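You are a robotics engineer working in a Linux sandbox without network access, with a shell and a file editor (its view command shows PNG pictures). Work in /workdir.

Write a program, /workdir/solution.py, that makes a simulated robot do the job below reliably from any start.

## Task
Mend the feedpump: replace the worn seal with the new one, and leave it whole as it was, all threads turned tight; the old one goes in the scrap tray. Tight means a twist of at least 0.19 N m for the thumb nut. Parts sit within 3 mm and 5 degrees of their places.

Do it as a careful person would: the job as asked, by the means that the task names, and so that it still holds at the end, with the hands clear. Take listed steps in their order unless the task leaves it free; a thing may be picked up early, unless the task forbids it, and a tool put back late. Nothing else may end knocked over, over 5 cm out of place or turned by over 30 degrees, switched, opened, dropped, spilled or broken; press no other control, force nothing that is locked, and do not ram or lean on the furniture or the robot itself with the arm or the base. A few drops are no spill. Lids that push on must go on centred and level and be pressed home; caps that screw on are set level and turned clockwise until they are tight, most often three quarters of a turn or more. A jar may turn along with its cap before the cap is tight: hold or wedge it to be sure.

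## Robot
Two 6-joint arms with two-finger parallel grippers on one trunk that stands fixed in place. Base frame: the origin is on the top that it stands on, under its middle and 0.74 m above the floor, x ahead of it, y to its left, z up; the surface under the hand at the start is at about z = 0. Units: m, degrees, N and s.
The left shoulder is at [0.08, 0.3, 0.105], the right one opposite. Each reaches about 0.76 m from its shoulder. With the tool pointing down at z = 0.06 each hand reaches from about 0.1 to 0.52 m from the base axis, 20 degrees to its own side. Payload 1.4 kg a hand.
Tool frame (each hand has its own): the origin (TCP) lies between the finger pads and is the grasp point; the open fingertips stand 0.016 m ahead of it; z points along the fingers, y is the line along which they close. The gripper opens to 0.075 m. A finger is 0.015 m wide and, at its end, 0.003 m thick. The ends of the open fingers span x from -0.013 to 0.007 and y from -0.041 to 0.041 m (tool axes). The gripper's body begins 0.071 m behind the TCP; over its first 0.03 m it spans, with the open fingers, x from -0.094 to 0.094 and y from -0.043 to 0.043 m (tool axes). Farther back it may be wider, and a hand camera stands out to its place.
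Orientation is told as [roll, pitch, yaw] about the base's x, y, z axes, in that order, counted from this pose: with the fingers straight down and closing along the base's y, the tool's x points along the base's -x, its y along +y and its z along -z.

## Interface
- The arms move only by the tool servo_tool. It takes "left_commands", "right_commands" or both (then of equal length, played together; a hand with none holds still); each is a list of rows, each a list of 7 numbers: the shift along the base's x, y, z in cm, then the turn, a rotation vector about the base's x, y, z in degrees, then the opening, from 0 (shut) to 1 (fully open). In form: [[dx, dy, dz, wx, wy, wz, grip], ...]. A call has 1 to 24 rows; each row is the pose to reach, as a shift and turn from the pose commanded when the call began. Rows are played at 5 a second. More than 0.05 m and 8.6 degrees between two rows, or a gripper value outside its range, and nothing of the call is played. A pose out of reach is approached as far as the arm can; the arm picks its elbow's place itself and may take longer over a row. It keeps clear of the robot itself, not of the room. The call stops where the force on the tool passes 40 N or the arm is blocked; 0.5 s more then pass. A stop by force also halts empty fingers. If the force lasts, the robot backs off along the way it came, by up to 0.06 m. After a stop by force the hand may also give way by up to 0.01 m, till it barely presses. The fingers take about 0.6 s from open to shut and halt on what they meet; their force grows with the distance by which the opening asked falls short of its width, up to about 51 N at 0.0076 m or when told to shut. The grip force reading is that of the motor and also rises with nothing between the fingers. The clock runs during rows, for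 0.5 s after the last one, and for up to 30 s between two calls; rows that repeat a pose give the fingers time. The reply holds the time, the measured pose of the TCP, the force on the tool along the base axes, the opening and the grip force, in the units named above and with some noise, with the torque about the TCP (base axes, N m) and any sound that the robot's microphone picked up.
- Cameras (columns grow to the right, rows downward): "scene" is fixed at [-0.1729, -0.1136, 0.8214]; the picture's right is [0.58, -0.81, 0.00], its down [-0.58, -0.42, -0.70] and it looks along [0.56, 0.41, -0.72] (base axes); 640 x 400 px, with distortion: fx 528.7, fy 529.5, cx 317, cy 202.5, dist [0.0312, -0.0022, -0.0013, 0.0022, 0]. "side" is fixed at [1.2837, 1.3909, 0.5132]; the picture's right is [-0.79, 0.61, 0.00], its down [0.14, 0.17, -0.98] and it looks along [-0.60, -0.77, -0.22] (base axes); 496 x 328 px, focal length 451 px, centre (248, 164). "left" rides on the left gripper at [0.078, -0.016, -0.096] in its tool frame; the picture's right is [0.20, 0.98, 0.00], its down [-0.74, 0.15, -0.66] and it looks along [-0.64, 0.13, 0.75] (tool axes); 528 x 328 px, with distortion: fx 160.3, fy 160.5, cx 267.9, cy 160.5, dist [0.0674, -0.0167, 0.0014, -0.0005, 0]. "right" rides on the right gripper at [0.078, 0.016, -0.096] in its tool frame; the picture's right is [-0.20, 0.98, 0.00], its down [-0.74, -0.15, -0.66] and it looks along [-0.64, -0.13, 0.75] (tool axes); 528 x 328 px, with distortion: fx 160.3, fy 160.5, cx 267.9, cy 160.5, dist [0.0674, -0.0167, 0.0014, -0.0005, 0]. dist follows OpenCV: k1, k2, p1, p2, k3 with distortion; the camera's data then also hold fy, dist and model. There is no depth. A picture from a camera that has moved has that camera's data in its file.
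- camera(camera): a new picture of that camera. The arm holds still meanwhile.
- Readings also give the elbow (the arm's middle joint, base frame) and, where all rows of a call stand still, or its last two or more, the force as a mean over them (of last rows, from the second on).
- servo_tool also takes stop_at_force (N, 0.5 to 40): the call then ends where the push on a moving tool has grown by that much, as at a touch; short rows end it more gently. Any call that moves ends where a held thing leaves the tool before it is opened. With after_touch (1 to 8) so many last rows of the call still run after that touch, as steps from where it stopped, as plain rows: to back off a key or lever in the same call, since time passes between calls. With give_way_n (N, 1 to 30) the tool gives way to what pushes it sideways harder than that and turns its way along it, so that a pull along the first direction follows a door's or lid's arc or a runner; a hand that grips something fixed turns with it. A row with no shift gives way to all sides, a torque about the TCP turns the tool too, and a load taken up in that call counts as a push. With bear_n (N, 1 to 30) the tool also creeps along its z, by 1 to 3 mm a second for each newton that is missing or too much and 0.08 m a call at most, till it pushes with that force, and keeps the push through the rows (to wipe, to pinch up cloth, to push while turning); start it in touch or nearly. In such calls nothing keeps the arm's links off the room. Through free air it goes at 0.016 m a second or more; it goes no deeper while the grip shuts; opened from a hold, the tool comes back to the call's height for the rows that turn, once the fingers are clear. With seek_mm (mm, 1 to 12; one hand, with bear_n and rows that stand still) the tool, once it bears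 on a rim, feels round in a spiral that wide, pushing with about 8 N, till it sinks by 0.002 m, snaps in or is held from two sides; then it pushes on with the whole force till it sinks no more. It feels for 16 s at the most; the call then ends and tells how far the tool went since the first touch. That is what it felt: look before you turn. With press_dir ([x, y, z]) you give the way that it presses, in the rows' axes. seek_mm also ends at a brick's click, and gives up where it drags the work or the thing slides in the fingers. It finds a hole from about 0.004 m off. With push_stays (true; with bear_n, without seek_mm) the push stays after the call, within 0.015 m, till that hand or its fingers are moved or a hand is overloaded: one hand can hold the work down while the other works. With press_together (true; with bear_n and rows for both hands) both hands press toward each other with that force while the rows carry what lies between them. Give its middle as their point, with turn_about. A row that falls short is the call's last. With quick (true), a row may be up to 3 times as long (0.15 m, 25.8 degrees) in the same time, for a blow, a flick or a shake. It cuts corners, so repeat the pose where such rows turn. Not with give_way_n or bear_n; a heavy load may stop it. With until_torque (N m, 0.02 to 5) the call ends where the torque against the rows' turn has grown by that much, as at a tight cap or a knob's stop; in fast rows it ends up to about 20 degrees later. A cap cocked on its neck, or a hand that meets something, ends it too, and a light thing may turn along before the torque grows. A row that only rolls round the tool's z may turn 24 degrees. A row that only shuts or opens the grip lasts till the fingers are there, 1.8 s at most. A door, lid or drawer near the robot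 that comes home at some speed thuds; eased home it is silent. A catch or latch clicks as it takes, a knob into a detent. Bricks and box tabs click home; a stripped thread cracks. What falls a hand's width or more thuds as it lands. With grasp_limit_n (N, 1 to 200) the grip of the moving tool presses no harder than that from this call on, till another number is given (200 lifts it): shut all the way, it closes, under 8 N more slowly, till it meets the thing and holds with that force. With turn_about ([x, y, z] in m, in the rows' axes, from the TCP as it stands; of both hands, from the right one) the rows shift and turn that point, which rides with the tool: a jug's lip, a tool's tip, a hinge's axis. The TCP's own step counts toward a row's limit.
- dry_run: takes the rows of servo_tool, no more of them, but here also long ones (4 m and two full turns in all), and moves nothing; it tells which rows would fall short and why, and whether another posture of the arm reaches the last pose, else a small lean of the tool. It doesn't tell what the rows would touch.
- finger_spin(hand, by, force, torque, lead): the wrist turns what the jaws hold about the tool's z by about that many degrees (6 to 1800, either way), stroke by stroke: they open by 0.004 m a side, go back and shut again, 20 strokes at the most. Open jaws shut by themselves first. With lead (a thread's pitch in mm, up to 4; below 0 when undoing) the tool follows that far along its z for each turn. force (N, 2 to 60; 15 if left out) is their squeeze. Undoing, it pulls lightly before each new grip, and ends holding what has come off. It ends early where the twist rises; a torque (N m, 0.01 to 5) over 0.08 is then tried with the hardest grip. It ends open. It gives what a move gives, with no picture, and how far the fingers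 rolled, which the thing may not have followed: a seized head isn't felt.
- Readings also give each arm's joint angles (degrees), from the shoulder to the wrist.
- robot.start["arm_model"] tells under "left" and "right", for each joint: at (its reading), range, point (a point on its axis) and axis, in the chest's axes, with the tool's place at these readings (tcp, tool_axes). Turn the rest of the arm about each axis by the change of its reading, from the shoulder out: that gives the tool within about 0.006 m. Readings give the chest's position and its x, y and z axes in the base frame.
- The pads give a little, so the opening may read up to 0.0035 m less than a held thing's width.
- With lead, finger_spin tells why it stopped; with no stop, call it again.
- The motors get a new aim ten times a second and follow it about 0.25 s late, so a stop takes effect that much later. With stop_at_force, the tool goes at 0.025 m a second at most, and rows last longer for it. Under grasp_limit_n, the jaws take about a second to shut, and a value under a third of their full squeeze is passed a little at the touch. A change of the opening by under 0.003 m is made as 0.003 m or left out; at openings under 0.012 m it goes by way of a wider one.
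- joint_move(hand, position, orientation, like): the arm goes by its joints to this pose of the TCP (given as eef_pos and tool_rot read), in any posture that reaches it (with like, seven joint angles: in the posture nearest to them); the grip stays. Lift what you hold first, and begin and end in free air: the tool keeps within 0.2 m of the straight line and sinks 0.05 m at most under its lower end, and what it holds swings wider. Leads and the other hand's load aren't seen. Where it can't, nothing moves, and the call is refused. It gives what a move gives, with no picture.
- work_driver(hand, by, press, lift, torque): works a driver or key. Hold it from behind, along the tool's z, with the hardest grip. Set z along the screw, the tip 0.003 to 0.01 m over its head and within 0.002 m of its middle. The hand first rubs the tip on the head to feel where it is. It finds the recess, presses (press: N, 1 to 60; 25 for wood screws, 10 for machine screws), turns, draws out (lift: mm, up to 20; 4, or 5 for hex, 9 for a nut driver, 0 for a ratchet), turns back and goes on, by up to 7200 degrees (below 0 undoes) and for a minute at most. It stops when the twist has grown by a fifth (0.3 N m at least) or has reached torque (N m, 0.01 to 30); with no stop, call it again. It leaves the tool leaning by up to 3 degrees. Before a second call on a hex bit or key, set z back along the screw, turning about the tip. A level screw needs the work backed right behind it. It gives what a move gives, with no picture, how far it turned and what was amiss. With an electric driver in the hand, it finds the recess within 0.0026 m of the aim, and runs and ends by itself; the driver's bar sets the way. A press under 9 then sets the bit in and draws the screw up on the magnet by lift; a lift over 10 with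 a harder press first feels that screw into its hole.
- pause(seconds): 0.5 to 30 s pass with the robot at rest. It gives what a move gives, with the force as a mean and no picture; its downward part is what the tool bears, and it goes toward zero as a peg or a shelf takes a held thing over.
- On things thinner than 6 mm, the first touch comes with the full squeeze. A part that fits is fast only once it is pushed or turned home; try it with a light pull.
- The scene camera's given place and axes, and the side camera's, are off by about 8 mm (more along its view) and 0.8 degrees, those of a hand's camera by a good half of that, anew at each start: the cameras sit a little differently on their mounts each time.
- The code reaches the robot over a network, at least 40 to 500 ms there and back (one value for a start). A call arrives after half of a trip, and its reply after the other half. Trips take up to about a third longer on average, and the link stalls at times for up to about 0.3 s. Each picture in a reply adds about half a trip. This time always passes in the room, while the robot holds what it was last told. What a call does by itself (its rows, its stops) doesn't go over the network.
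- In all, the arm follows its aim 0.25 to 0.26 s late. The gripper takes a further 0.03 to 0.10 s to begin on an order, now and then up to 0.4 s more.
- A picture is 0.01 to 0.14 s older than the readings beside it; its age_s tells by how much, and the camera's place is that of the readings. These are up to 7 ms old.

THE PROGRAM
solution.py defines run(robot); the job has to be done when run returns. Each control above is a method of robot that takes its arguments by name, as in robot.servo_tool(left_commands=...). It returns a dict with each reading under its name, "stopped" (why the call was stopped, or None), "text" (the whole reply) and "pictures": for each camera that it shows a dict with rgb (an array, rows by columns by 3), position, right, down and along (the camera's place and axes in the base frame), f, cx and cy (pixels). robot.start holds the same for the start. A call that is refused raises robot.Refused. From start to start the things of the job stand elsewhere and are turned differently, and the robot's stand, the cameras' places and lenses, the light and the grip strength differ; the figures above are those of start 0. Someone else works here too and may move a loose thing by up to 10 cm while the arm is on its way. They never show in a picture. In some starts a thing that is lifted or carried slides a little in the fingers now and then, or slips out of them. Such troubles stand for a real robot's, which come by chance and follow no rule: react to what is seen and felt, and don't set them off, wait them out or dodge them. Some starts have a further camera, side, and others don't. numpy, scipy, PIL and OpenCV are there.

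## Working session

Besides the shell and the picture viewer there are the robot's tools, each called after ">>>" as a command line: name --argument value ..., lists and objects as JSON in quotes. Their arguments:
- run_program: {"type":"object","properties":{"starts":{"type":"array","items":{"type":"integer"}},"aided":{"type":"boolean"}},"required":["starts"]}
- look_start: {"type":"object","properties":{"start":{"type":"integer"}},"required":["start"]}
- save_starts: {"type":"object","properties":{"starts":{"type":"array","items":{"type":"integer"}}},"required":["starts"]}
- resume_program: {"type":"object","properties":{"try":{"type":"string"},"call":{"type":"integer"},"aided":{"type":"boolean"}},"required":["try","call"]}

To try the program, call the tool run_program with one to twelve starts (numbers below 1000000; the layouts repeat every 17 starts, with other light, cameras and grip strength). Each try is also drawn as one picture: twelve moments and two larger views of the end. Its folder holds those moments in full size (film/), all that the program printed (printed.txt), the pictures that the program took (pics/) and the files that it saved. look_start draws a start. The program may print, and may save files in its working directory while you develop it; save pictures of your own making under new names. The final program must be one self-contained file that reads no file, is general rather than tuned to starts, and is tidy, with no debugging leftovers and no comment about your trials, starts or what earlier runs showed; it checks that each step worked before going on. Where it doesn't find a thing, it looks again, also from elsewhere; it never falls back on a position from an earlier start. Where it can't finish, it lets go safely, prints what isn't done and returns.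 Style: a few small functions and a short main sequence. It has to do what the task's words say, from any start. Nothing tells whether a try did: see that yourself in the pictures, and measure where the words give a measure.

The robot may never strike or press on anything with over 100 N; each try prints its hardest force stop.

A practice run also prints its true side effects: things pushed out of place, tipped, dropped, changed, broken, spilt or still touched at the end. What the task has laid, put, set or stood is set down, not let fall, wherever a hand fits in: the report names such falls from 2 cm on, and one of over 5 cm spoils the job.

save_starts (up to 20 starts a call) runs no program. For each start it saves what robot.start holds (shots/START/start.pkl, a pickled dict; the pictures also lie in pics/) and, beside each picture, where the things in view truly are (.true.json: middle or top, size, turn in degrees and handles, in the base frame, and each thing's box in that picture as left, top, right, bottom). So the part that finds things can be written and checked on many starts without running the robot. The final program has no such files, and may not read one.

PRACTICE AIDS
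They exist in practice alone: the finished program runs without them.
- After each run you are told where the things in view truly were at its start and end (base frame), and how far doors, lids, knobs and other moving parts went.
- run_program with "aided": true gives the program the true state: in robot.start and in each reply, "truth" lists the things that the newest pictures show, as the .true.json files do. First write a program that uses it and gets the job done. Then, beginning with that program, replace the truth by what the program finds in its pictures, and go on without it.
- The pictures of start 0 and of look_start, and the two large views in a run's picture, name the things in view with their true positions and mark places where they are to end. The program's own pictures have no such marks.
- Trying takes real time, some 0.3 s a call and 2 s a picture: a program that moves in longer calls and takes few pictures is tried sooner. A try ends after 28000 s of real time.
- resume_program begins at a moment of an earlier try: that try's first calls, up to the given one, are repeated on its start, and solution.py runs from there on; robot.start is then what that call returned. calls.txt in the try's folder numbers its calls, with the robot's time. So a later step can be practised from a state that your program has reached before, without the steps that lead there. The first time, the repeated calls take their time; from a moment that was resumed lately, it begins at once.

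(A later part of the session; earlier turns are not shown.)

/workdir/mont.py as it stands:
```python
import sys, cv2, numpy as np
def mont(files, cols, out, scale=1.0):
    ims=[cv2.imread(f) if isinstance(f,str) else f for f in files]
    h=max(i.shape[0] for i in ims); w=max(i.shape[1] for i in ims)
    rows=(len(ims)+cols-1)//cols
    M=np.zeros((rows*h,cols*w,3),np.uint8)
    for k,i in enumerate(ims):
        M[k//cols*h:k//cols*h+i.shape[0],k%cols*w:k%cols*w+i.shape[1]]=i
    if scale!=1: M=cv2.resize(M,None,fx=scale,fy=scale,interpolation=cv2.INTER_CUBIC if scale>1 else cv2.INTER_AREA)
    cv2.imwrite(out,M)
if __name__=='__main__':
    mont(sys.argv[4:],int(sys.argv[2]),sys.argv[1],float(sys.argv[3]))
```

View /workdir/tmp/a.png

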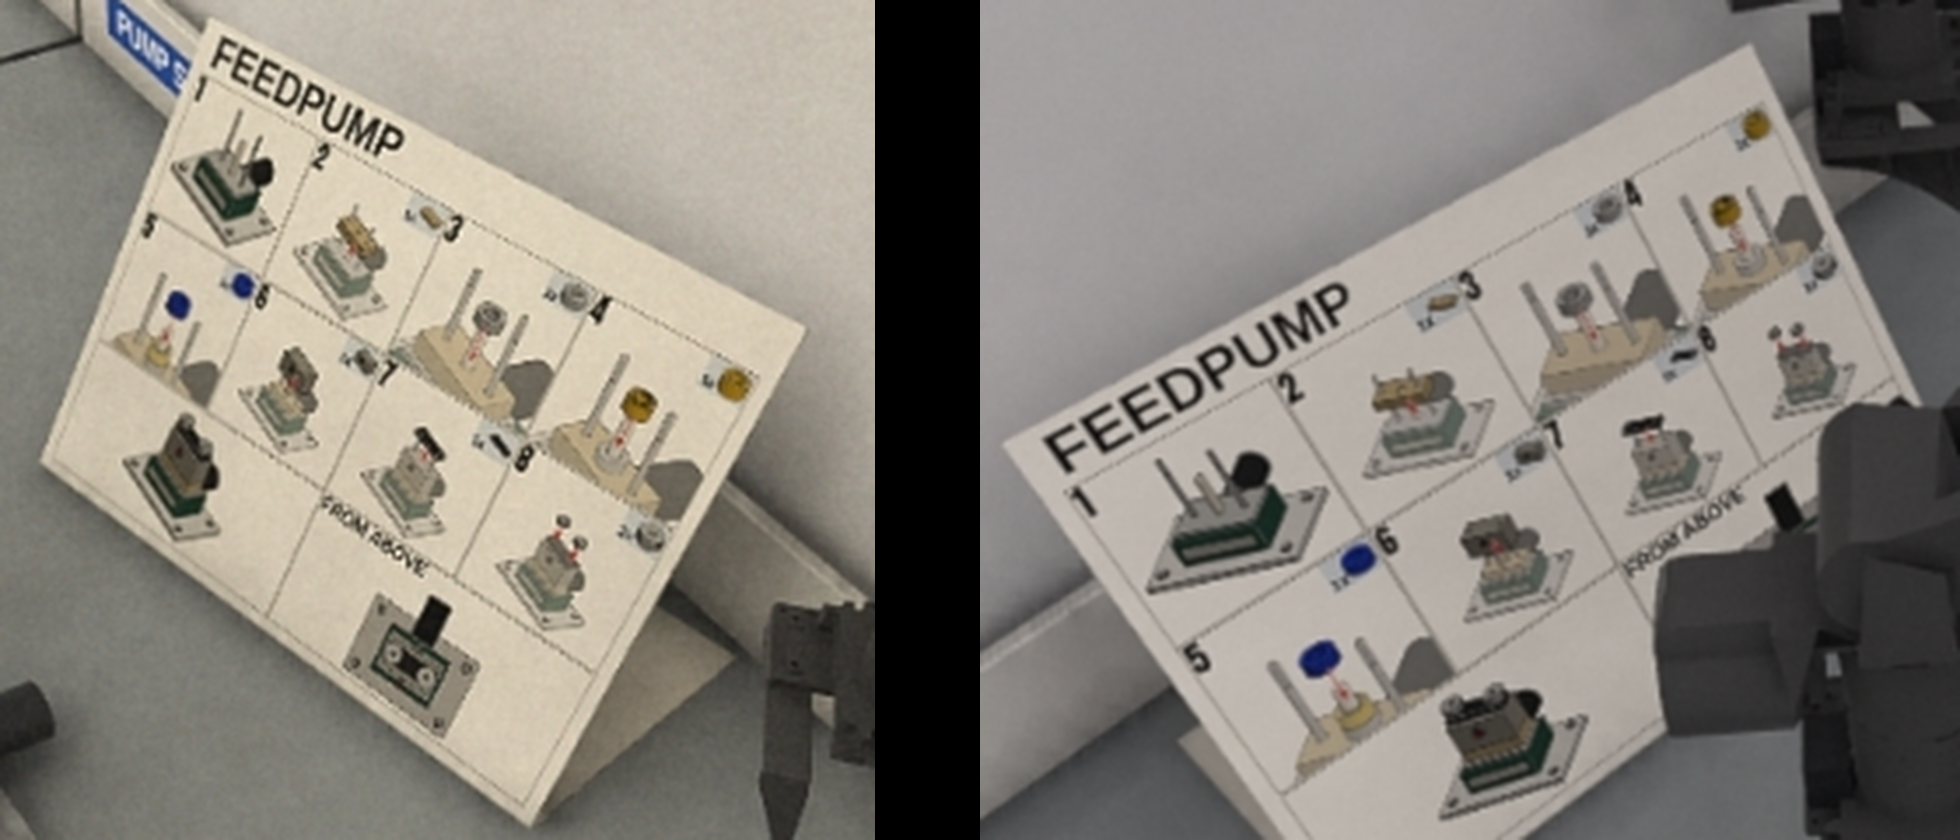

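View /workdir/tmp/b.png

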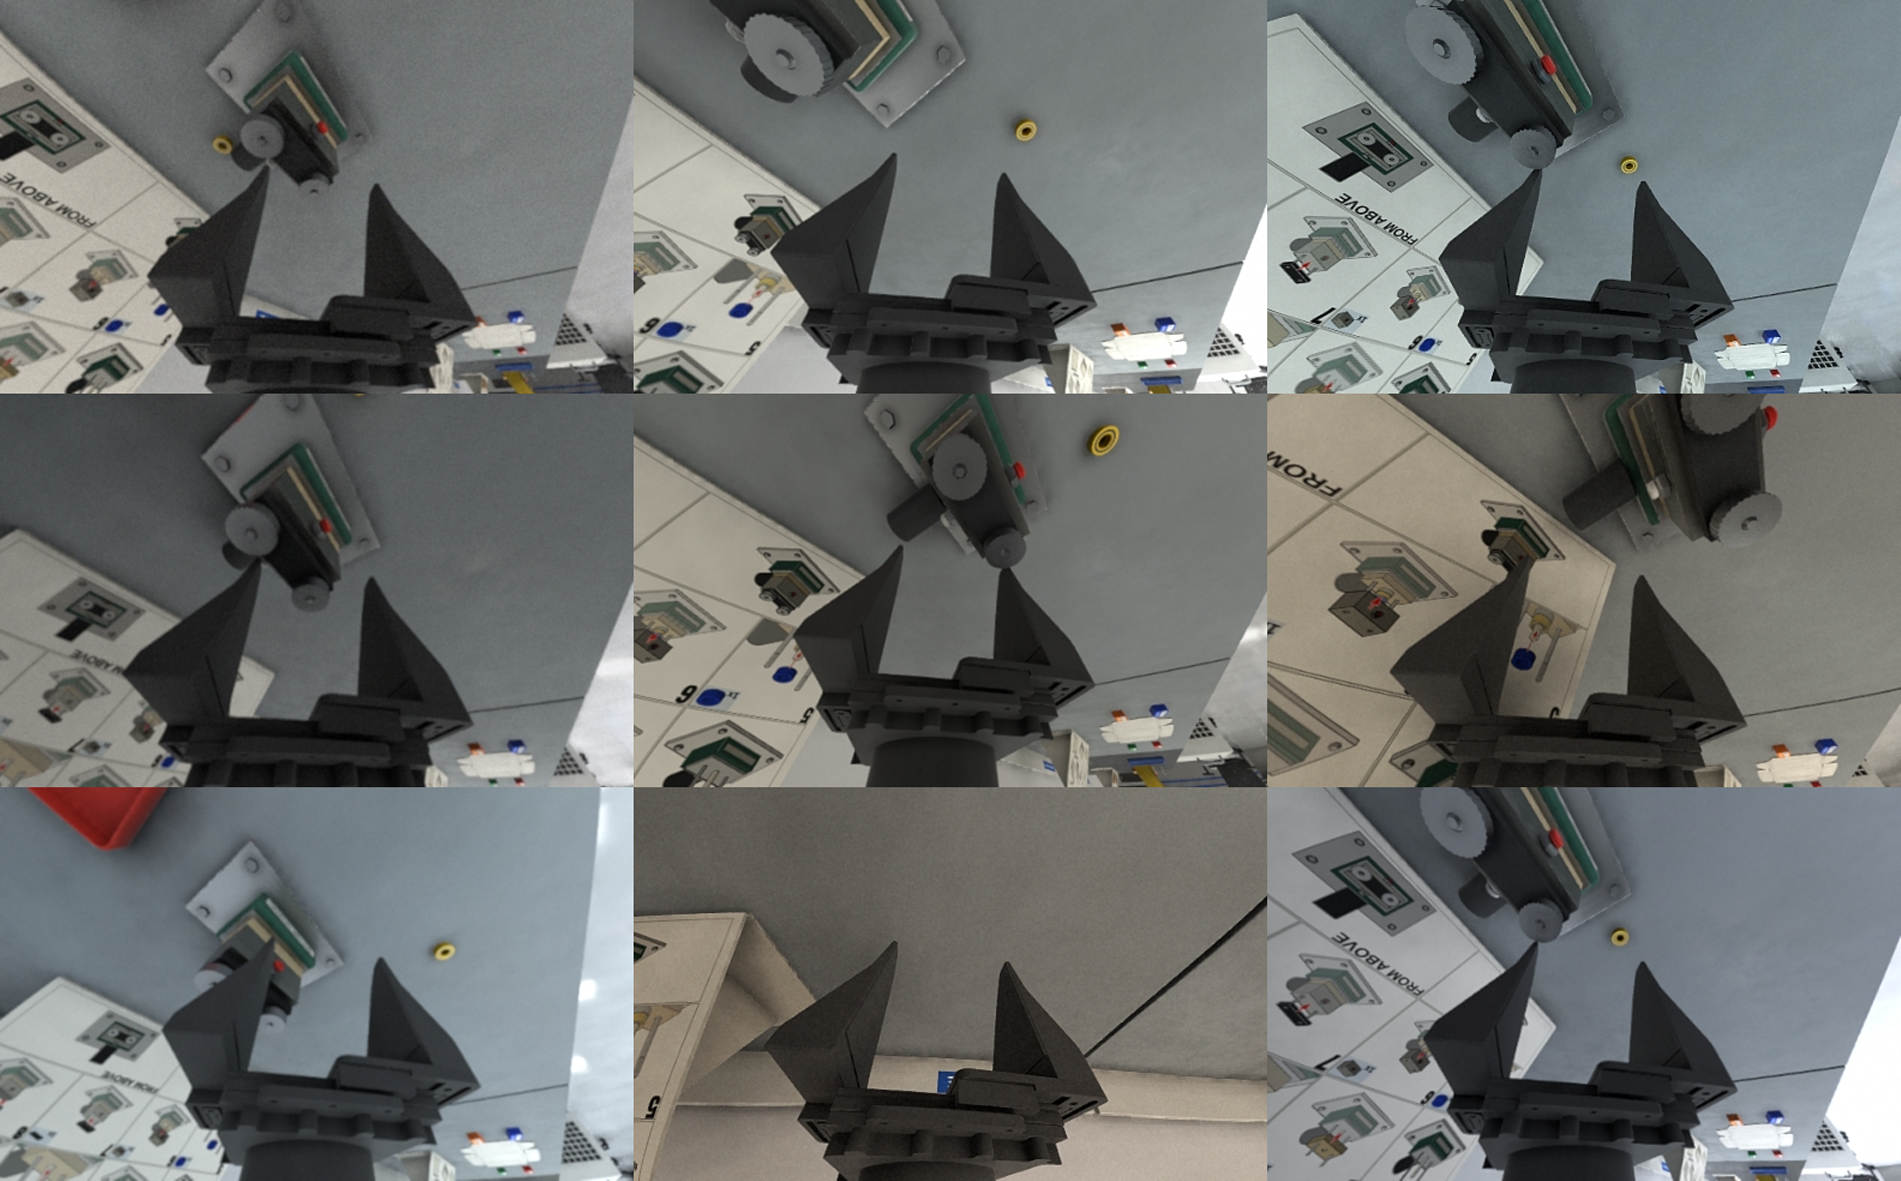

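```bash
cd /workdir; cat > devlib.py <<'EOF'
import numpy as np, pickle, cv2, time
from scipy.spatial.transform import Rotation as Rot
np.set_printoptions(precision=4, suppress=True, linewidth=200)
R0=np.diag([-1.,1,-1])
def rpy(r): return Rot.from_euler('xyz',r,degrees=True).as_matrix()@R0
def torpy(R): return Rot.from_matrix(R@R0).as_euler('xyz',degrees=True)
class Dev:
    def __init__(s,robot,hand='left'):
        s.r=robot; s.h=hand; s.last=robot.start; s.g=1.0 if robot.start[hand+'_width']>0.07 else robot.start[hand+'_width']/0.075; s.log=[]
    def pos(s): return np.array(s.last[s.h+'_eef_pos'])
    def rot(s): return rpy(s.last[s.h+'_tool_rot'])
    def show(s,tag=''):
        L=s.last;h=s.h
        print(tag,'t',L['t'],L[h+'_eef_pos'],L[h+'_tool_rot'],'F',L[h+'_contact_force'],'T',L[h+'_torque'],'w',L[h+'_width'],L[h+'_finger_force'],'q',L[h+'_joint angles'],L['stopped'] or '')
    def rows(s,rows,tag='',**k):
        s.last=s.r.servo_tool(**{s.h+'_commands':[list(map(float,r)) for r in rows]},**k); s.g=rows[-1][6]
        s.log.append(('servo',tag,rows,k,{a:b for a,b in s.last.items() if a!='pictures'}))
        return s.last
    def rel(s,d,w=(0,0,0),g=None,step=0.03,hold=0,tag='',**k):
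        d=np.array(d,float);w=np.array(w,float); g=s.g if g is None else g
        n=max(1,int(np.ceil(np.linalg.norm(d)/step)),int(np.ceil(np.linalg.norm(w)/8)))
        if n+hold>24:
            s.rel(d/2,w/2,g,step,0,tag,**k); return s.rel(d/2,w/2,g,step,hold,tag,**k)
        rows=[[*(d*100*min(i,n)/n),*(w*min(i,n)/n),g] for i in range(1,n+1+hold)]
        return s.rows(rows,tag,**k)
    def goto(s,p,R=None,it=1,**k):
        for _ in range(it):
            w=(0,0,0) if R is None else Rot.from_matrix(R@s.rot().T).as_rotvec(degrees=True)
            s.rel(np.array(p)-s.pos(),w,**k)
        return s.last
    def pic(s,tag='',cam=None):
        cam=cam or s.h
        s.last=s.r.camera(camera=cam); s.log.append(('pic',tag,cam,{},s.last)); return s.last['pictures'][cam]
    def save(s,name='log.pkl'): pickle.dump(s.log,open(name,'wb'))
EOF
cat > exp.py <<'EOF'
def run(robot):
    d=Dev(robot); tr={t['name']:t for t in robot.start['truth']}
    print(robot.start['truth'])
    P=np.array(tr['wash block']['centre']); P[2]=0
    d.show('start')
    d.rel([0,0,0.08]); d.show('up'); print(d.last['text']); print(d.last.keys(), d.last['pictures'].keys())
    for yaw,off,z in [(45,0,0.2),(45,0,0.16),(45,0.03,0.15),(0,0,0.16),(-45,0,0.2),(-45,0.0,0.16),(-45,0.04,0.15),(-90,0,0.16),(90,0,0.16)]:
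        R=rpy([0,0,yaw])
        d.goto(P+[0,0,z]+R[:,0]*off,R,it=2); d.show(str((yaw,off,z)))
        d.pic(str((yaw,off,z)))
    print(d.last['text']); print(d.last.get('truth'))
    L=np.array(tr['leaflet']['centre']); a=np.radians(tr['leaflet']['yaw']); u=np.array([np.cos(a),np.sin(a),0]); v=np.array([np.sin(a),-np.cos(a),0])
    R=rpy([0,0,np.degrees(np.arctan2(-v[1],-v[0]))])
    d.goto(P+[0,0,0.25],R)
    for s,dist,z in [(-0.12,0.085,0.17),(0,0.085,0.17),(0.12,0.085,0.17),(0.12,0.11,0.12),(0,0.11,0.12),(-0.12,0.11,0.14)]:
        d.goto(L*[1,1,0]+u*s+v*dist+[0,0,z],R,it=2); d.show('leaf'); d.pic('leaf')
    d.save()
EOF
cat devlib.py exp.py > solution.py
```

```text
(no output)
```

>>> run_program --starts '[9]' --aided true

```text
start 9: the program crashed; ended at 4 s after 4 calls; force stops 0; side effects: none; picture: runs/002_start9/film.png
truly, at the start (base frame, m): wash block middle [0.322, 0.202, 0.054], turned -135.0 degrees; new seal middle [0.485, 0.246, 0.005], turned -46.0 degrees; pump head middle [0.322, 0.202, 0.082], turned -135.0 degrees; clamp bar middle [0.322, 0.202, 0.107], turned -135.0 degrees; thumb nut middle [0.342, 0.221, 0.117], turned -135.0 degrees; thumb nut middle [0.302, 0.182, 0.117], turned -135.0 degrees; pmp scrap top [0.18, 0.06, 0.004], turned -135.0 degrees; scrap tray middle [0.18, 0.06, 0.013], turned -135.0 degrees; leaflet middle [0.552, -0.043, 0.133], turned -145.0 degrees
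truly, at the end (base frame, m): wash block middle [0.322, 0.202, 0.054], turned -135.0 degrees; new seal middle [0.485, 0.246, 0.005], turned -46.0 degrees; pump head middle [0.322, 0.202, 0.082], turned -135.0 degrees; clamp bar middle [0.322, 0.202, 0.107], turned -135.0 degrees; thumb nut middle [0.342, 0.221, 0.117], turned -135.0 degrees; thumb nut middle [0.302, 0.182, 0.117], turned -135.0 degrees; pmp scrap top [0.18, 0.06, 0.004], turned -135.0 degrees; scrap tray middle [0.18, 0.06, 0.013], turned -135.0 degrees; leaflet middle [0.552, -0.043, 0.133], turned -145.0 degrees
0, 0.03, 0.0] w 0.075 0.1 q [0.5, 25.1, 0.0, 76.3, 78.7, 89.4, 0.8] 
up t 1.1 [0.4026, 0.2944, 0.1536] [-0.6, -1.7, 0.2] F [-2.9, -0.2, -0.8] T [0.0, -0.1, 0.01] w 0.075 0.1 q [0.5, 25.2, 0.0, 66.8, 86.3, 89.4, 0.8] 
t: 1.1
left_eef_pos: [0.4026, 0.2944, 0.1536]
left_tool_rot: [-0.6, -1.7, 0.2]
left_contact_force: [-2.9, -0.2, -0.8]
left_torque: [0.0, -0.1, 0.01]
left_width: 0.075
left_finger_force: 0.1
left_joint angles: [0.5, 25.2, 0.0, 66.8, 86.3, 89.4, 0.8]
left_elbow: [0.192, 0.2988, 0.344]
left hand out of reach, approached as far as the arm can: row 2 (row 2: joint 4 at its end (1 is at the shoulder); short by 0.014 m and 0.0 degrees)
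right_eef_pos: [0.3066, -0.2954, 0.1255]
right_tool_rot: [0.6, 0.7, -0.2]
right_contact_force: [0.6, 0.5, 0.1]
right_torque: [0.0, -0.01, 0.0]
right_width: 0.075
right_finger_force: 0.1
right_joint angles: [0.5, 4.7, 0.0, 99.7, 76.3, 89.4, 0.8]
right_elbow: [0.1019, -0.3, 0.368]
left joints allow a turn about the tool's z of: [120.0, -120.0]
chest position: [0.0, 0.0, 0.105]
chest axes: [[1.0, 0.0, 0.0], [0.0, 1.0, 0.0], [0.0, 0.0, 1.0]]
dict_keys(['stopped', 'text', 't', 'left_eef_pos', 'left_tool_rot', 'left_contact_force', 'left_torque', 'left_width', 'left_finger_force', 'left_joint angles', 'left_elbow', 'left hand out of reach, approached as far as the arm can', 'right_eef_pos', 'right_tool_rot', 'right_contact_force', 'right_torque', 'right_width', 'right_finger_force', 'right_joint angles', 'right_elbow', "left joints allow a turn about the tool's z of", 'chest position', 'chest axes', 'truth', 'pictures']) dict_keys([])
(45, 0, 0.2) t 3.4 [0.3711, 0.2585, 0.1644] [-0.9, -0.4, 17.9] F [2.5, -0.3, 1.3] T [-0.01, -0.07, -0.05] w 0.075 0.0 q [4.2, 18.5, 0.0, 74.0, 86.8, 89.3, 22.1] 
Traceback (most recent call last):
  File "solution.py", line 43, in run
    d.goto(P+[0,0,z]+R[:,0]*off,R,it=2); d.show(str((yaw,off,z)))
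    ~~~~~~^^^^^^^^^^^^^^^^^^^^^^^^^^^^^
  File "solution.py", line 28, in goto
    w=(0,0,0) if R is None else Rot.from_matrix(R@s.rot().T).as_rotvec(degrees=True)
                                                  ~~~~~^^
  File "solution.py", line 11, in rot
    def rot(s): return rpy(s.last[s.h+'_tool_rot'])
                           ~~~~~~^^^^^^^^^^^^^^^^^
KeyError: 'left_tool_rot'
```

```bash
cd /workdir; ls runs/002_start9; cat runs/002_start9/calls.txt; head -c 1500 runs/002_start9/printed.txt; cat >> devlib.py <<'EOF'
class Kin:
    def __init__(s,start,hand):
        m=start['arm_model'][hand]; k=[0,1,3,4,5,6]
        c=np.array(start['chest position'])
        s.at=np.array(m['at'])[k]; s.rng=np.array(m['range'])[k]; s.pt=np.array(m['point'])[k]+c; s.ax=np.array(m['axis'])[k]
        s.ax/=np.linalg.norm(s.ax,axis=1)[:,None]
        s.tcp=np.array(m['tcp'])+c; s.R=Rot.from_matrix(np.array(m['tool_axes']).T).as_matrix()
    def fk(s,q):
        R=np.eye(3);t=np.zeros(3);A=[];P=[]
        for i in range(6):
            a=R@s.ax[i];p=R@s.pt[i]+t;A.append(a);P.append(p)
            Q=cv2.Rodrigues(a*np.radians(q[i]-s.at[i]))[0]
            R=Q@R;t=Q@(t-p)+p
        x=R@s.tcp+t;A=np.array(A)
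        return x,R@s.R,np.vstack([np.cross(A,x-np.array(P)).T,A.T])
    def ik(s,p,R,q=None):
        q=s.at.copy() if q is None else np.array(q,float)
        for _ in range(40):
            x,Q,J=s.fk(q); e=np.r_[p-x,cv2.Rodrigues(R@Q.T)[0].ravel()]
            if np.abs(e).max()<1e-5: return q
            dq=np.degrees(np.linalg.solve(J.T@J+1e-6*np.eye(6),J.T@e)); q+=dq*min(1,20/np.abs(dq).max())
        return None
    def margin(s,p,R):
        q=s.ik(p,R)
        return -99 if q is None else np.minimum(q-s.rng[:,0],s.rng[:,1]-q).min()
    def lean(s,p,R,m=3):
        r=(p-s.pt[0])*[1,1,0]; ax=np.cross(r/np.linalg.norm(r),[0,0,1])
        for a in range(0,60,1):
            Q=cv2.Rodrigues(ax*np.radians(a))[0]@R
            if s.margin(p,Q)>=m: return Q
        return R
EOF
python3 - <<'EOF'
from devlib import *
s=pickle.load(open('shots/9/start.pkl','rb'))
k=Kin(s,'left')
print(k.fk([4.2, 18.5, 74.0, 86.8, 89.3, 22.1])[0], torpy(k.fk([4.2, 18.5, 74.0, 86.8, 89.3, 22.1])[1]))
for r in np.arange(0.1,0.55,0.03):
    out=[]
    for pitch in (0,-5,-10,-15,-20):
        zs=[z for z in np.arange(0,0.35,0.002) if k.margin(np.array([0.06+r,0.3,z]),rpy([0,pitch,0]))>0]
        out.append((round(float(min(zs)),3),round(float(max(zs)),3)) if zs else None)
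    print(round(r,2),out)
EOF
```

```text
calls.txt
film
film.png
pics
printed.txt
solution.py
1 1.1 s servo_tool
2 2.2 s servo_tool
3 3.4 s servo_tool
4 3.7 s camera
[{'name': 'wash block', 'centre': [0.322, 0.202, 0.054], 'size': [0.078, 0.04, 0.016], 'yaw': -135.0, 'tilt': 0, 'foot_top_z': [0.046, 0.062]}, {'name': 'new seal', 'centre': [0.485, 0.246, 0.005], 'size': [0.021, 0.021, 0.01], 'yaw': -46.0, 'tilt': 0, 'foot_top_z': [0.0, 0.01]}, {'name': 'pump head', 'centre': [0.322, 0.202, 0.082], 'size': [0.078, 0.062, 0.04], 'yaw': -135.0, 'tilt': 0, 'foot_top_z': [0.062, 0.102]}, {'name': 'clamp bar', 'centre': [0.322, 0.202, 0.107], 'size': [0.078, 0.026, 0.009], 'yaw': -135.0, 'tilt': 0, 'foot_top_z': [0.102, 0.111]}, {'name': 'thumb nut', 'centre': [0.342, 0.221, 0.117], 'size': [0.026, 0.026, 0.013], 'yaw': -135.0, 'tilt': 0, 'foot_top_z': [0.111, 0.124]}, {'name': 'thumb nut', 'centre': [0.302, 0.182, 0.117], 'size': [0.026, 0.026, 0.013], 'yaw': -135.0, 'tilt': 0, 'foot_top_z': [0.111, 0.124]}, {'name': 'pmp scrap', 'top': [0.18, 0.06, 0.004], 'size': [0.104, 0.104], 'yaw': -135.0}, {'name': 'scrap tray', 'centre': [0.18, 0.06, 0.013], 'size': [0.11, 0.11, 0.025], 'yaw': -135.0, 'tilt': 0, 'foot_top_z': [0.0, 0.025]}, {'name': 'leaflet', 'centre': [0.552, -0.043, 0.133], 'size': [0.42, 0.193, 0.265], 'yaw': -145.0, 'tilt': 0, 'foot_top_z': [0.0, 0.265]}]
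start t 0.0 [0.3994, 0.2948, 0.114] [-0.6, 0.2, 0.2] F [0.1, 0.0, 1.0] T [0.0, 0.03, 0.0] w 0.075 0.1 q [0.5, 25.1, 0.0, 76.3, 78.7, 89.4, 0.8] 
up t 1.1 [0.4026, 0.2944, 0.1536] [-0.6, -1.7, 0.2] F [-2.9, -0.2, -0.8] T [0.0, -0.1, 0.01] w 0.075 0.1 q [0.5, 25.2, 0.0, 66.8, 86.3, [0.3711 0.2585 0.1641] [-0.9183 -0.3882 17.9011]
0.1 [(0.0, 0.148), (0.0, 0.158), (0.0, 0.168), (0.0, 0.18), (0.0, 0.194)]
0.13 [(0.0, 0.162), (0.0, 0.174), (0.0, 0.188), (0.0, 0.202), (0.0, 0.216)]
0.16 [(0.0, 0.172), (0.0, 0.186), (0.0, 0.2), (0.0, 0.216), (0.0, 0.234)]
0.19 [(0.0, 0.178), (0.0, 0.194), (0.0, 0.21), (0.0, 0.228), (0.0, 0.246)]
0.22 [(0.0, 0.18), (0.0, 0.196), (0.0, 0.216), (0.0, 0.234), (0.0, 0.254)]
0.25 [(0.0, 0.178), (0.0, 0.198), (0.0, 0.218), (0.0, 0.238), (0.0, 0.258)]
0.28 [(0.0, 0.172), (0.0, 0.194), (0.0, 0.216), (0.0, 0.238), (0.0, 0.26)]
0.31 [(0.0, 0.164), (0.0, 0.188), (0.0, 0.21), (0.0, 0.234), (0.0, 0.258)]
0.34 [(0.0, 0.152), (0.0, 0.178), (0.0, 0.202), (0.0, 0.228), (0.0, 0.252)]
0.37 [(0.0, 0.134), (0.0, 0.162), (0.0, 0.19), (0.0, 0.216), (0.0, 0.242)]
0.4 [(0.0, 0.11), (0.0, 0.142), (0.0, 0.172), (0.0, 0.2), (0.0, 0.228)]
0.43 [(0.0, 0.078), (0.0, 0.116), (0.0, 0.148), (0.0, 0.18), (0.0, 0.21)]
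0.46 [(0.0, 0.032), (0.0, 0.078), (0.0, 0.116), (0.0, 0.152), (0.0, 0.184)]
0.49 [None, (0.0, 0.014), (0.0, 0.068), (0.0, 0.112), (0.0, 0.15)]
0.52 [None, None, None, (0.0, 0.05), (0.0, 0.1)]
0.55 [None, None, None, None, (0.0, 0.028)]
```

```bash
cd /workdir; python3 - <<'EOF'
s=open('devlib.py').read()
s=s.replace("""s.last=s.r.camera(camera=cam); s.log.append(('pic',tag,cam,{},s.last)); return s.last['pictures'][cam]""","""r=s.r.camera(camera=cam); s.log.append(('pic',tag,cam,r,{a:b for a,b in s.last.items() if a!='pictures'})); return r['pictures'][cam]""")
s=s.replace("s.log=[]","s.log=[]; s.k=Kin(robot.start,hand) if 'arm_model' in robot.start else None")
open('devlib.py','w').write(s)
EOF
cat > exp.py <<'EOF'
def run(robot):
    d=Dev(robot); tr={t['name']:t for t in robot.start['truth']}
    P=np.array(tr['wash block']['centre']); P[2]=0
    d.show('start')
    p=d.pos()+[0,0,0.06]; d.goto(p,d.k.lean(p,d.rot())); d.show('up')
    for yaw,off,z in [(45,0,0.2),(45,0,0.16),(45,-0.04,0.16),(0,0,0.16),(-45,0,0.2),(-45,0.0,0.16),(-45,0.04,0.16),(-45,0.06,0.12),(-45,0.04,0.16),(-90,0,0.16),(0,0,0.16),(90,0,0.16)]:
        R=rpy([0,0,yaw]); p=P+[0,0,z]+R[:,0]*off
        d.goto(p,d.k.lean(p,R),it=2); d.show(str((yaw,off,z)))
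        d.pic(str((yaw,off,z)))
    print({k:v for k,v in d.log[-1][3].items() if k not in('pictures','truth')})
    L=np.array(tr['leaflet']['centre']); a=np.radians(tr['leaflet']['yaw']); u=np.array([np.cos(a),np.sin(a),0]); v=np.array([np.sin(a),-np.cos(a),0])
    R=rpy([0,0,np.degrees(np.arctan2(-v[1],-v[0]))])
    p=P+[0,0,0.2]; d.goto(p,d.k.lean(p,R))
    for s,dist,z in [(-0.12,0.085,0.19),(0,0.085,0.19),(0.12,0.085,0.19),(0.12,0.11,0.14),(0,0.11,0.14),(-0.12,0.11,0.14)]:
        p=L*[1,1,0]+u*s+v*dist+[0,0,z]
        d.goto(p,d.k.lean(p,R),it=2); d.show('leaf'); d.pic('leaf')
    d.save()
EOF
cat devlib.py exp.py > solution.py
```

```text
(no output)
```

>>> run_program --starts '[9]' --aided true

```text
start 9: the program ran to its end; ended at 63 s after 56 calls; force stops 0; side effects: none; picture: runs/003_start9/film.png
truly, at the start (base frame, m): wash block middle [0.322, 0.202, 0.054], turned -135.0 degrees; new seal middle [0.485, 0.246, 0.005], turned -46.0 degrees; pump head middle [0.322, 0.202, 0.082], turned -135.0 degrees; clamp bar middle [0.322, 0.202, 0.107], turned -135.0 degrees; thumb nut middle [0.342, 0.221, 0.117], turned -135.0 degrees; thumb nut middle [0.302, 0.182, 0.117], turned -135.0 degrees; pmp scrap top [0.18, 0.06, 0.004], turned -135.0 degrees; scrap tray middle [0.18, 0.06, 0.013], turned -135.0 degrees; leaflet middle [0.552, -0.043, 0.133], turned -145.0 degrees
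truly, at the end (base frame, m): wash block middle [0.322, 0.202, 0.054], turned -135.0 degrees; new seal middle [0.485, 0.246, 0.005], turned -46.0 degrees; pump head middle [0.322, 0.202, 0.082], turned -135.0 degrees; clamp bar middle [0.322, 0.202, 0.107], turned -135.0 degrees; thumb nut middle [0.342, 0.221, 0.117], turned -135.0 degrees; thumb nut middle [0.302, 0.182, 0.117], turned -135.0 degrees; pmp scrap top [0.18, 0.06, 0.004], turned -135.0 degrees; leaflet middle [0.552, -0.043, 0.133], turned -145.0 degrees; scrap tray middle [0.18, 0.06, 0.013], turned -135.0 degrees
 0.0, 83.7, 84.6, 90.0, 52.0] 
(0, 0, 0.16) t 12.5 [0.3231, 0.2027, 0.1588] [0.2, 0.5, -0.2] F [2.0, -0.1, 0.8] T [0.02, 0.0, 0.03] w 0.075 0.2 q [17.6, 11.9, 0.0, 83.8, 84.8, 90.0, 17.4] 
(-45, 0, 0.2) t 15.8 [0.3217, 0.2026, 0.2027] [4.2, -8.8, -45.5] F [-1.5, 1.0, -0.6] T [0.01, 0.03, 0.04] w 0.075 0.0 q [24.1, 4.0, 0.0, 81.8, 84.5, 90.8, -21.1] 
(-45, 0.0, 0.16) t 18.3 [0.3226, 0.2012, 0.1592] [-0.1, 0.0, -45.1] F [-0.3, -0.5, 1.1] T [0.03, -0.02, 0.02] w 0.075 0.0 q [23.9, 11.3, 0.0, 84.4, 84.4, 89.9, -21.3] 
(-45, 0.04, 0.16) t 20.8 [0.2928, 0.2303, 0.1587] [-0.1, 0.2, -45.2] F [3.5, -3.2, 2.6] T [0.09, 0.02, 0.05] w 0.075 0.2 q [20.9, 2.9, 0.0, 94.0, 83.3, 90.0, -24.3] 
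(-45, 0.06, 0.12) t 23.3 [0.2786, 0.245, 0.1196] [-0.2, 0.1, -44.8] F [2.2, -1.7, 1.3] T [0.04, 0.01, 0.02] w 0.075 0.0 q [18.9, -1.5, 0.0, 107.3, 74.4, 89.8, -25.9] 
(-45, 0.04, 0.16) t 25.9 [0.294, 0.2287, 0.1602] [0.0, -0.2, -45.0] F [-1.4, 1.4, -1.8] T [-0.02, -0.06, -0.04] w 0.075 0.0 q [21.1, 2.8, 0.0, 93.7, 83.3, 90.0, -23.9] 
(-90, 0, 0.16) t 29.2 [0.3208, 0.2013, 0.1605] [-0.2, 0.2, -90.1] F [-0.1, 1.0, -0.1] T [-0.01, 0.03, 0.0] w 0.075 0.2 q [28.7, 6.1, 0.0, 90.1, 84.0, 90.1, -61.4] 
(0, 0, 0.16) t 33.8 [0.3217, 0.2016, 0.157] [0.4, 0.9, 0.0] F [2.4, -0.9, 0.9] T [0.0, 0.01, -0.01] w 0.075 0.1 q [17.9, 12.0, 0.0, 84.1, 84.8, 90.1, 17.9] 
(90, 0, 0.16) t 38.3 [0.321, 0.2028, 0.16] [0.3, -0.5, 90.4] F [2.1, -0.5, 1.6] T [0.07, 0.04, -0.05] w 0.075 0.1 q [11.8, -0.6, 0.0, 97.1, 83.8, 90.4, 102.2] 
{'stopped': None, 'text': 'taken', 'taken': ''}
leaf t 47.2 [0.601, 0.0941, 0.1948] [27.5, -33.9, -63.9] F [1.4, -0.7, 0.7] T [-0.05, -0.03, 0.01] w 0.075 0.1 q [23.7, 50.4, 0.0, 24.1, 62.9, 91.9, -32.4] 
leaf t 50.3 [0.5022, 0.0283, 0.2009] [14.6, -29.9, -59.0] F [-4.4, 4.0, -1.2] T [-0.01, -0.08, 0.01] w 0.075 0.1 q [33.8, 46.3, 0.0, 24.5, 76.3, 91.3, -21.7] 
leaf t 53.6 [0.4057, -0.0455, 0.1988] [4.9, -27.4, -56.3] F [-2.8, 4.2, -4.5] T [-0.08, -0.02, -0.04] w 0.075 0.0 q [45.8, 43.9, 0.0, 27.2, 81.2, 90.0, -9.2] 
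leaf t 56.4 [0.3882, -0.0213, 0.1338] [2.5, -13.5, -55.2] F [-1.5, 1.2, -2.8] T [-0.04, 0.04, 0.02] w 0.075 0.1 q [45.4, 45.3, 0.0, 38.4, 82.6, 90.2, -9.6] 
leaf t 59.6 [0.5069, 0.0362, 0.1375] [10.3, -21.8, -56.9] F [3.5, -0.8, -0.5] T [-0.15, -0.26, -0.02] w 0.075 0.1 q [32.6, 53.2, 0.0, 24.6, 78.2, 90.7, -22.4] 
leaf t 62.8 [0.5679, 0.1266, 0.1143] [15.0, -18.2, -57.5] F [-4.5, 1.3, -5.4] T [0.02, 0.02, 0.07] w 0.075 0.0 q [22.1, 59.6, 0.0, 18.3, 78.7, 92.0, -33.4]
```

```bash
cd /workdir; ls runs/003_start9 runs/003_start9/pics | head -70 | tr '\n' ' '; cd runs/003_start9/pics; F=($(ls *left.png)); cd /workdir; python3 mont.py tmp/a.png 3 1.2 $(for f in ${F[@]:0:13}; do echo runs/003_start9/pics/$f; done | tail -12); python3 mont.py tmp/b.png 2 1.8 $(for f in ${F[@]: -6}; do echo runs/003_start9/pics/$f; done)
```

```text
runs/003_start9: calls.txt film film.png log.pkl pics printed.txt solution.py  runs/003_start9/pics: 000_left.json 000_left.png 000_right.json 000_right.png 000_scene.json 000_scene.png 000_side.json 000_side.png 004_left.json 004_left.png 008_left.json 008_left.png 011_left.json 011_left.png 015_left.json 015_left.png 018_left.json 018_left.png 022_left.json 022_left.png 025_left.json 025_left.png 029_left.json 029_left.png 032_left.json 032_left.png 036_left.json 036_left.png 040_left.json 040_left.png 043_left.json 043_left.png 048_left.json 048_left.png 052_left.json 052_left.png 055_left.json 055_left.png 059_left.json 059_left.png 062_left.json 062_left.png 066_left.json 066_left.png 
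```

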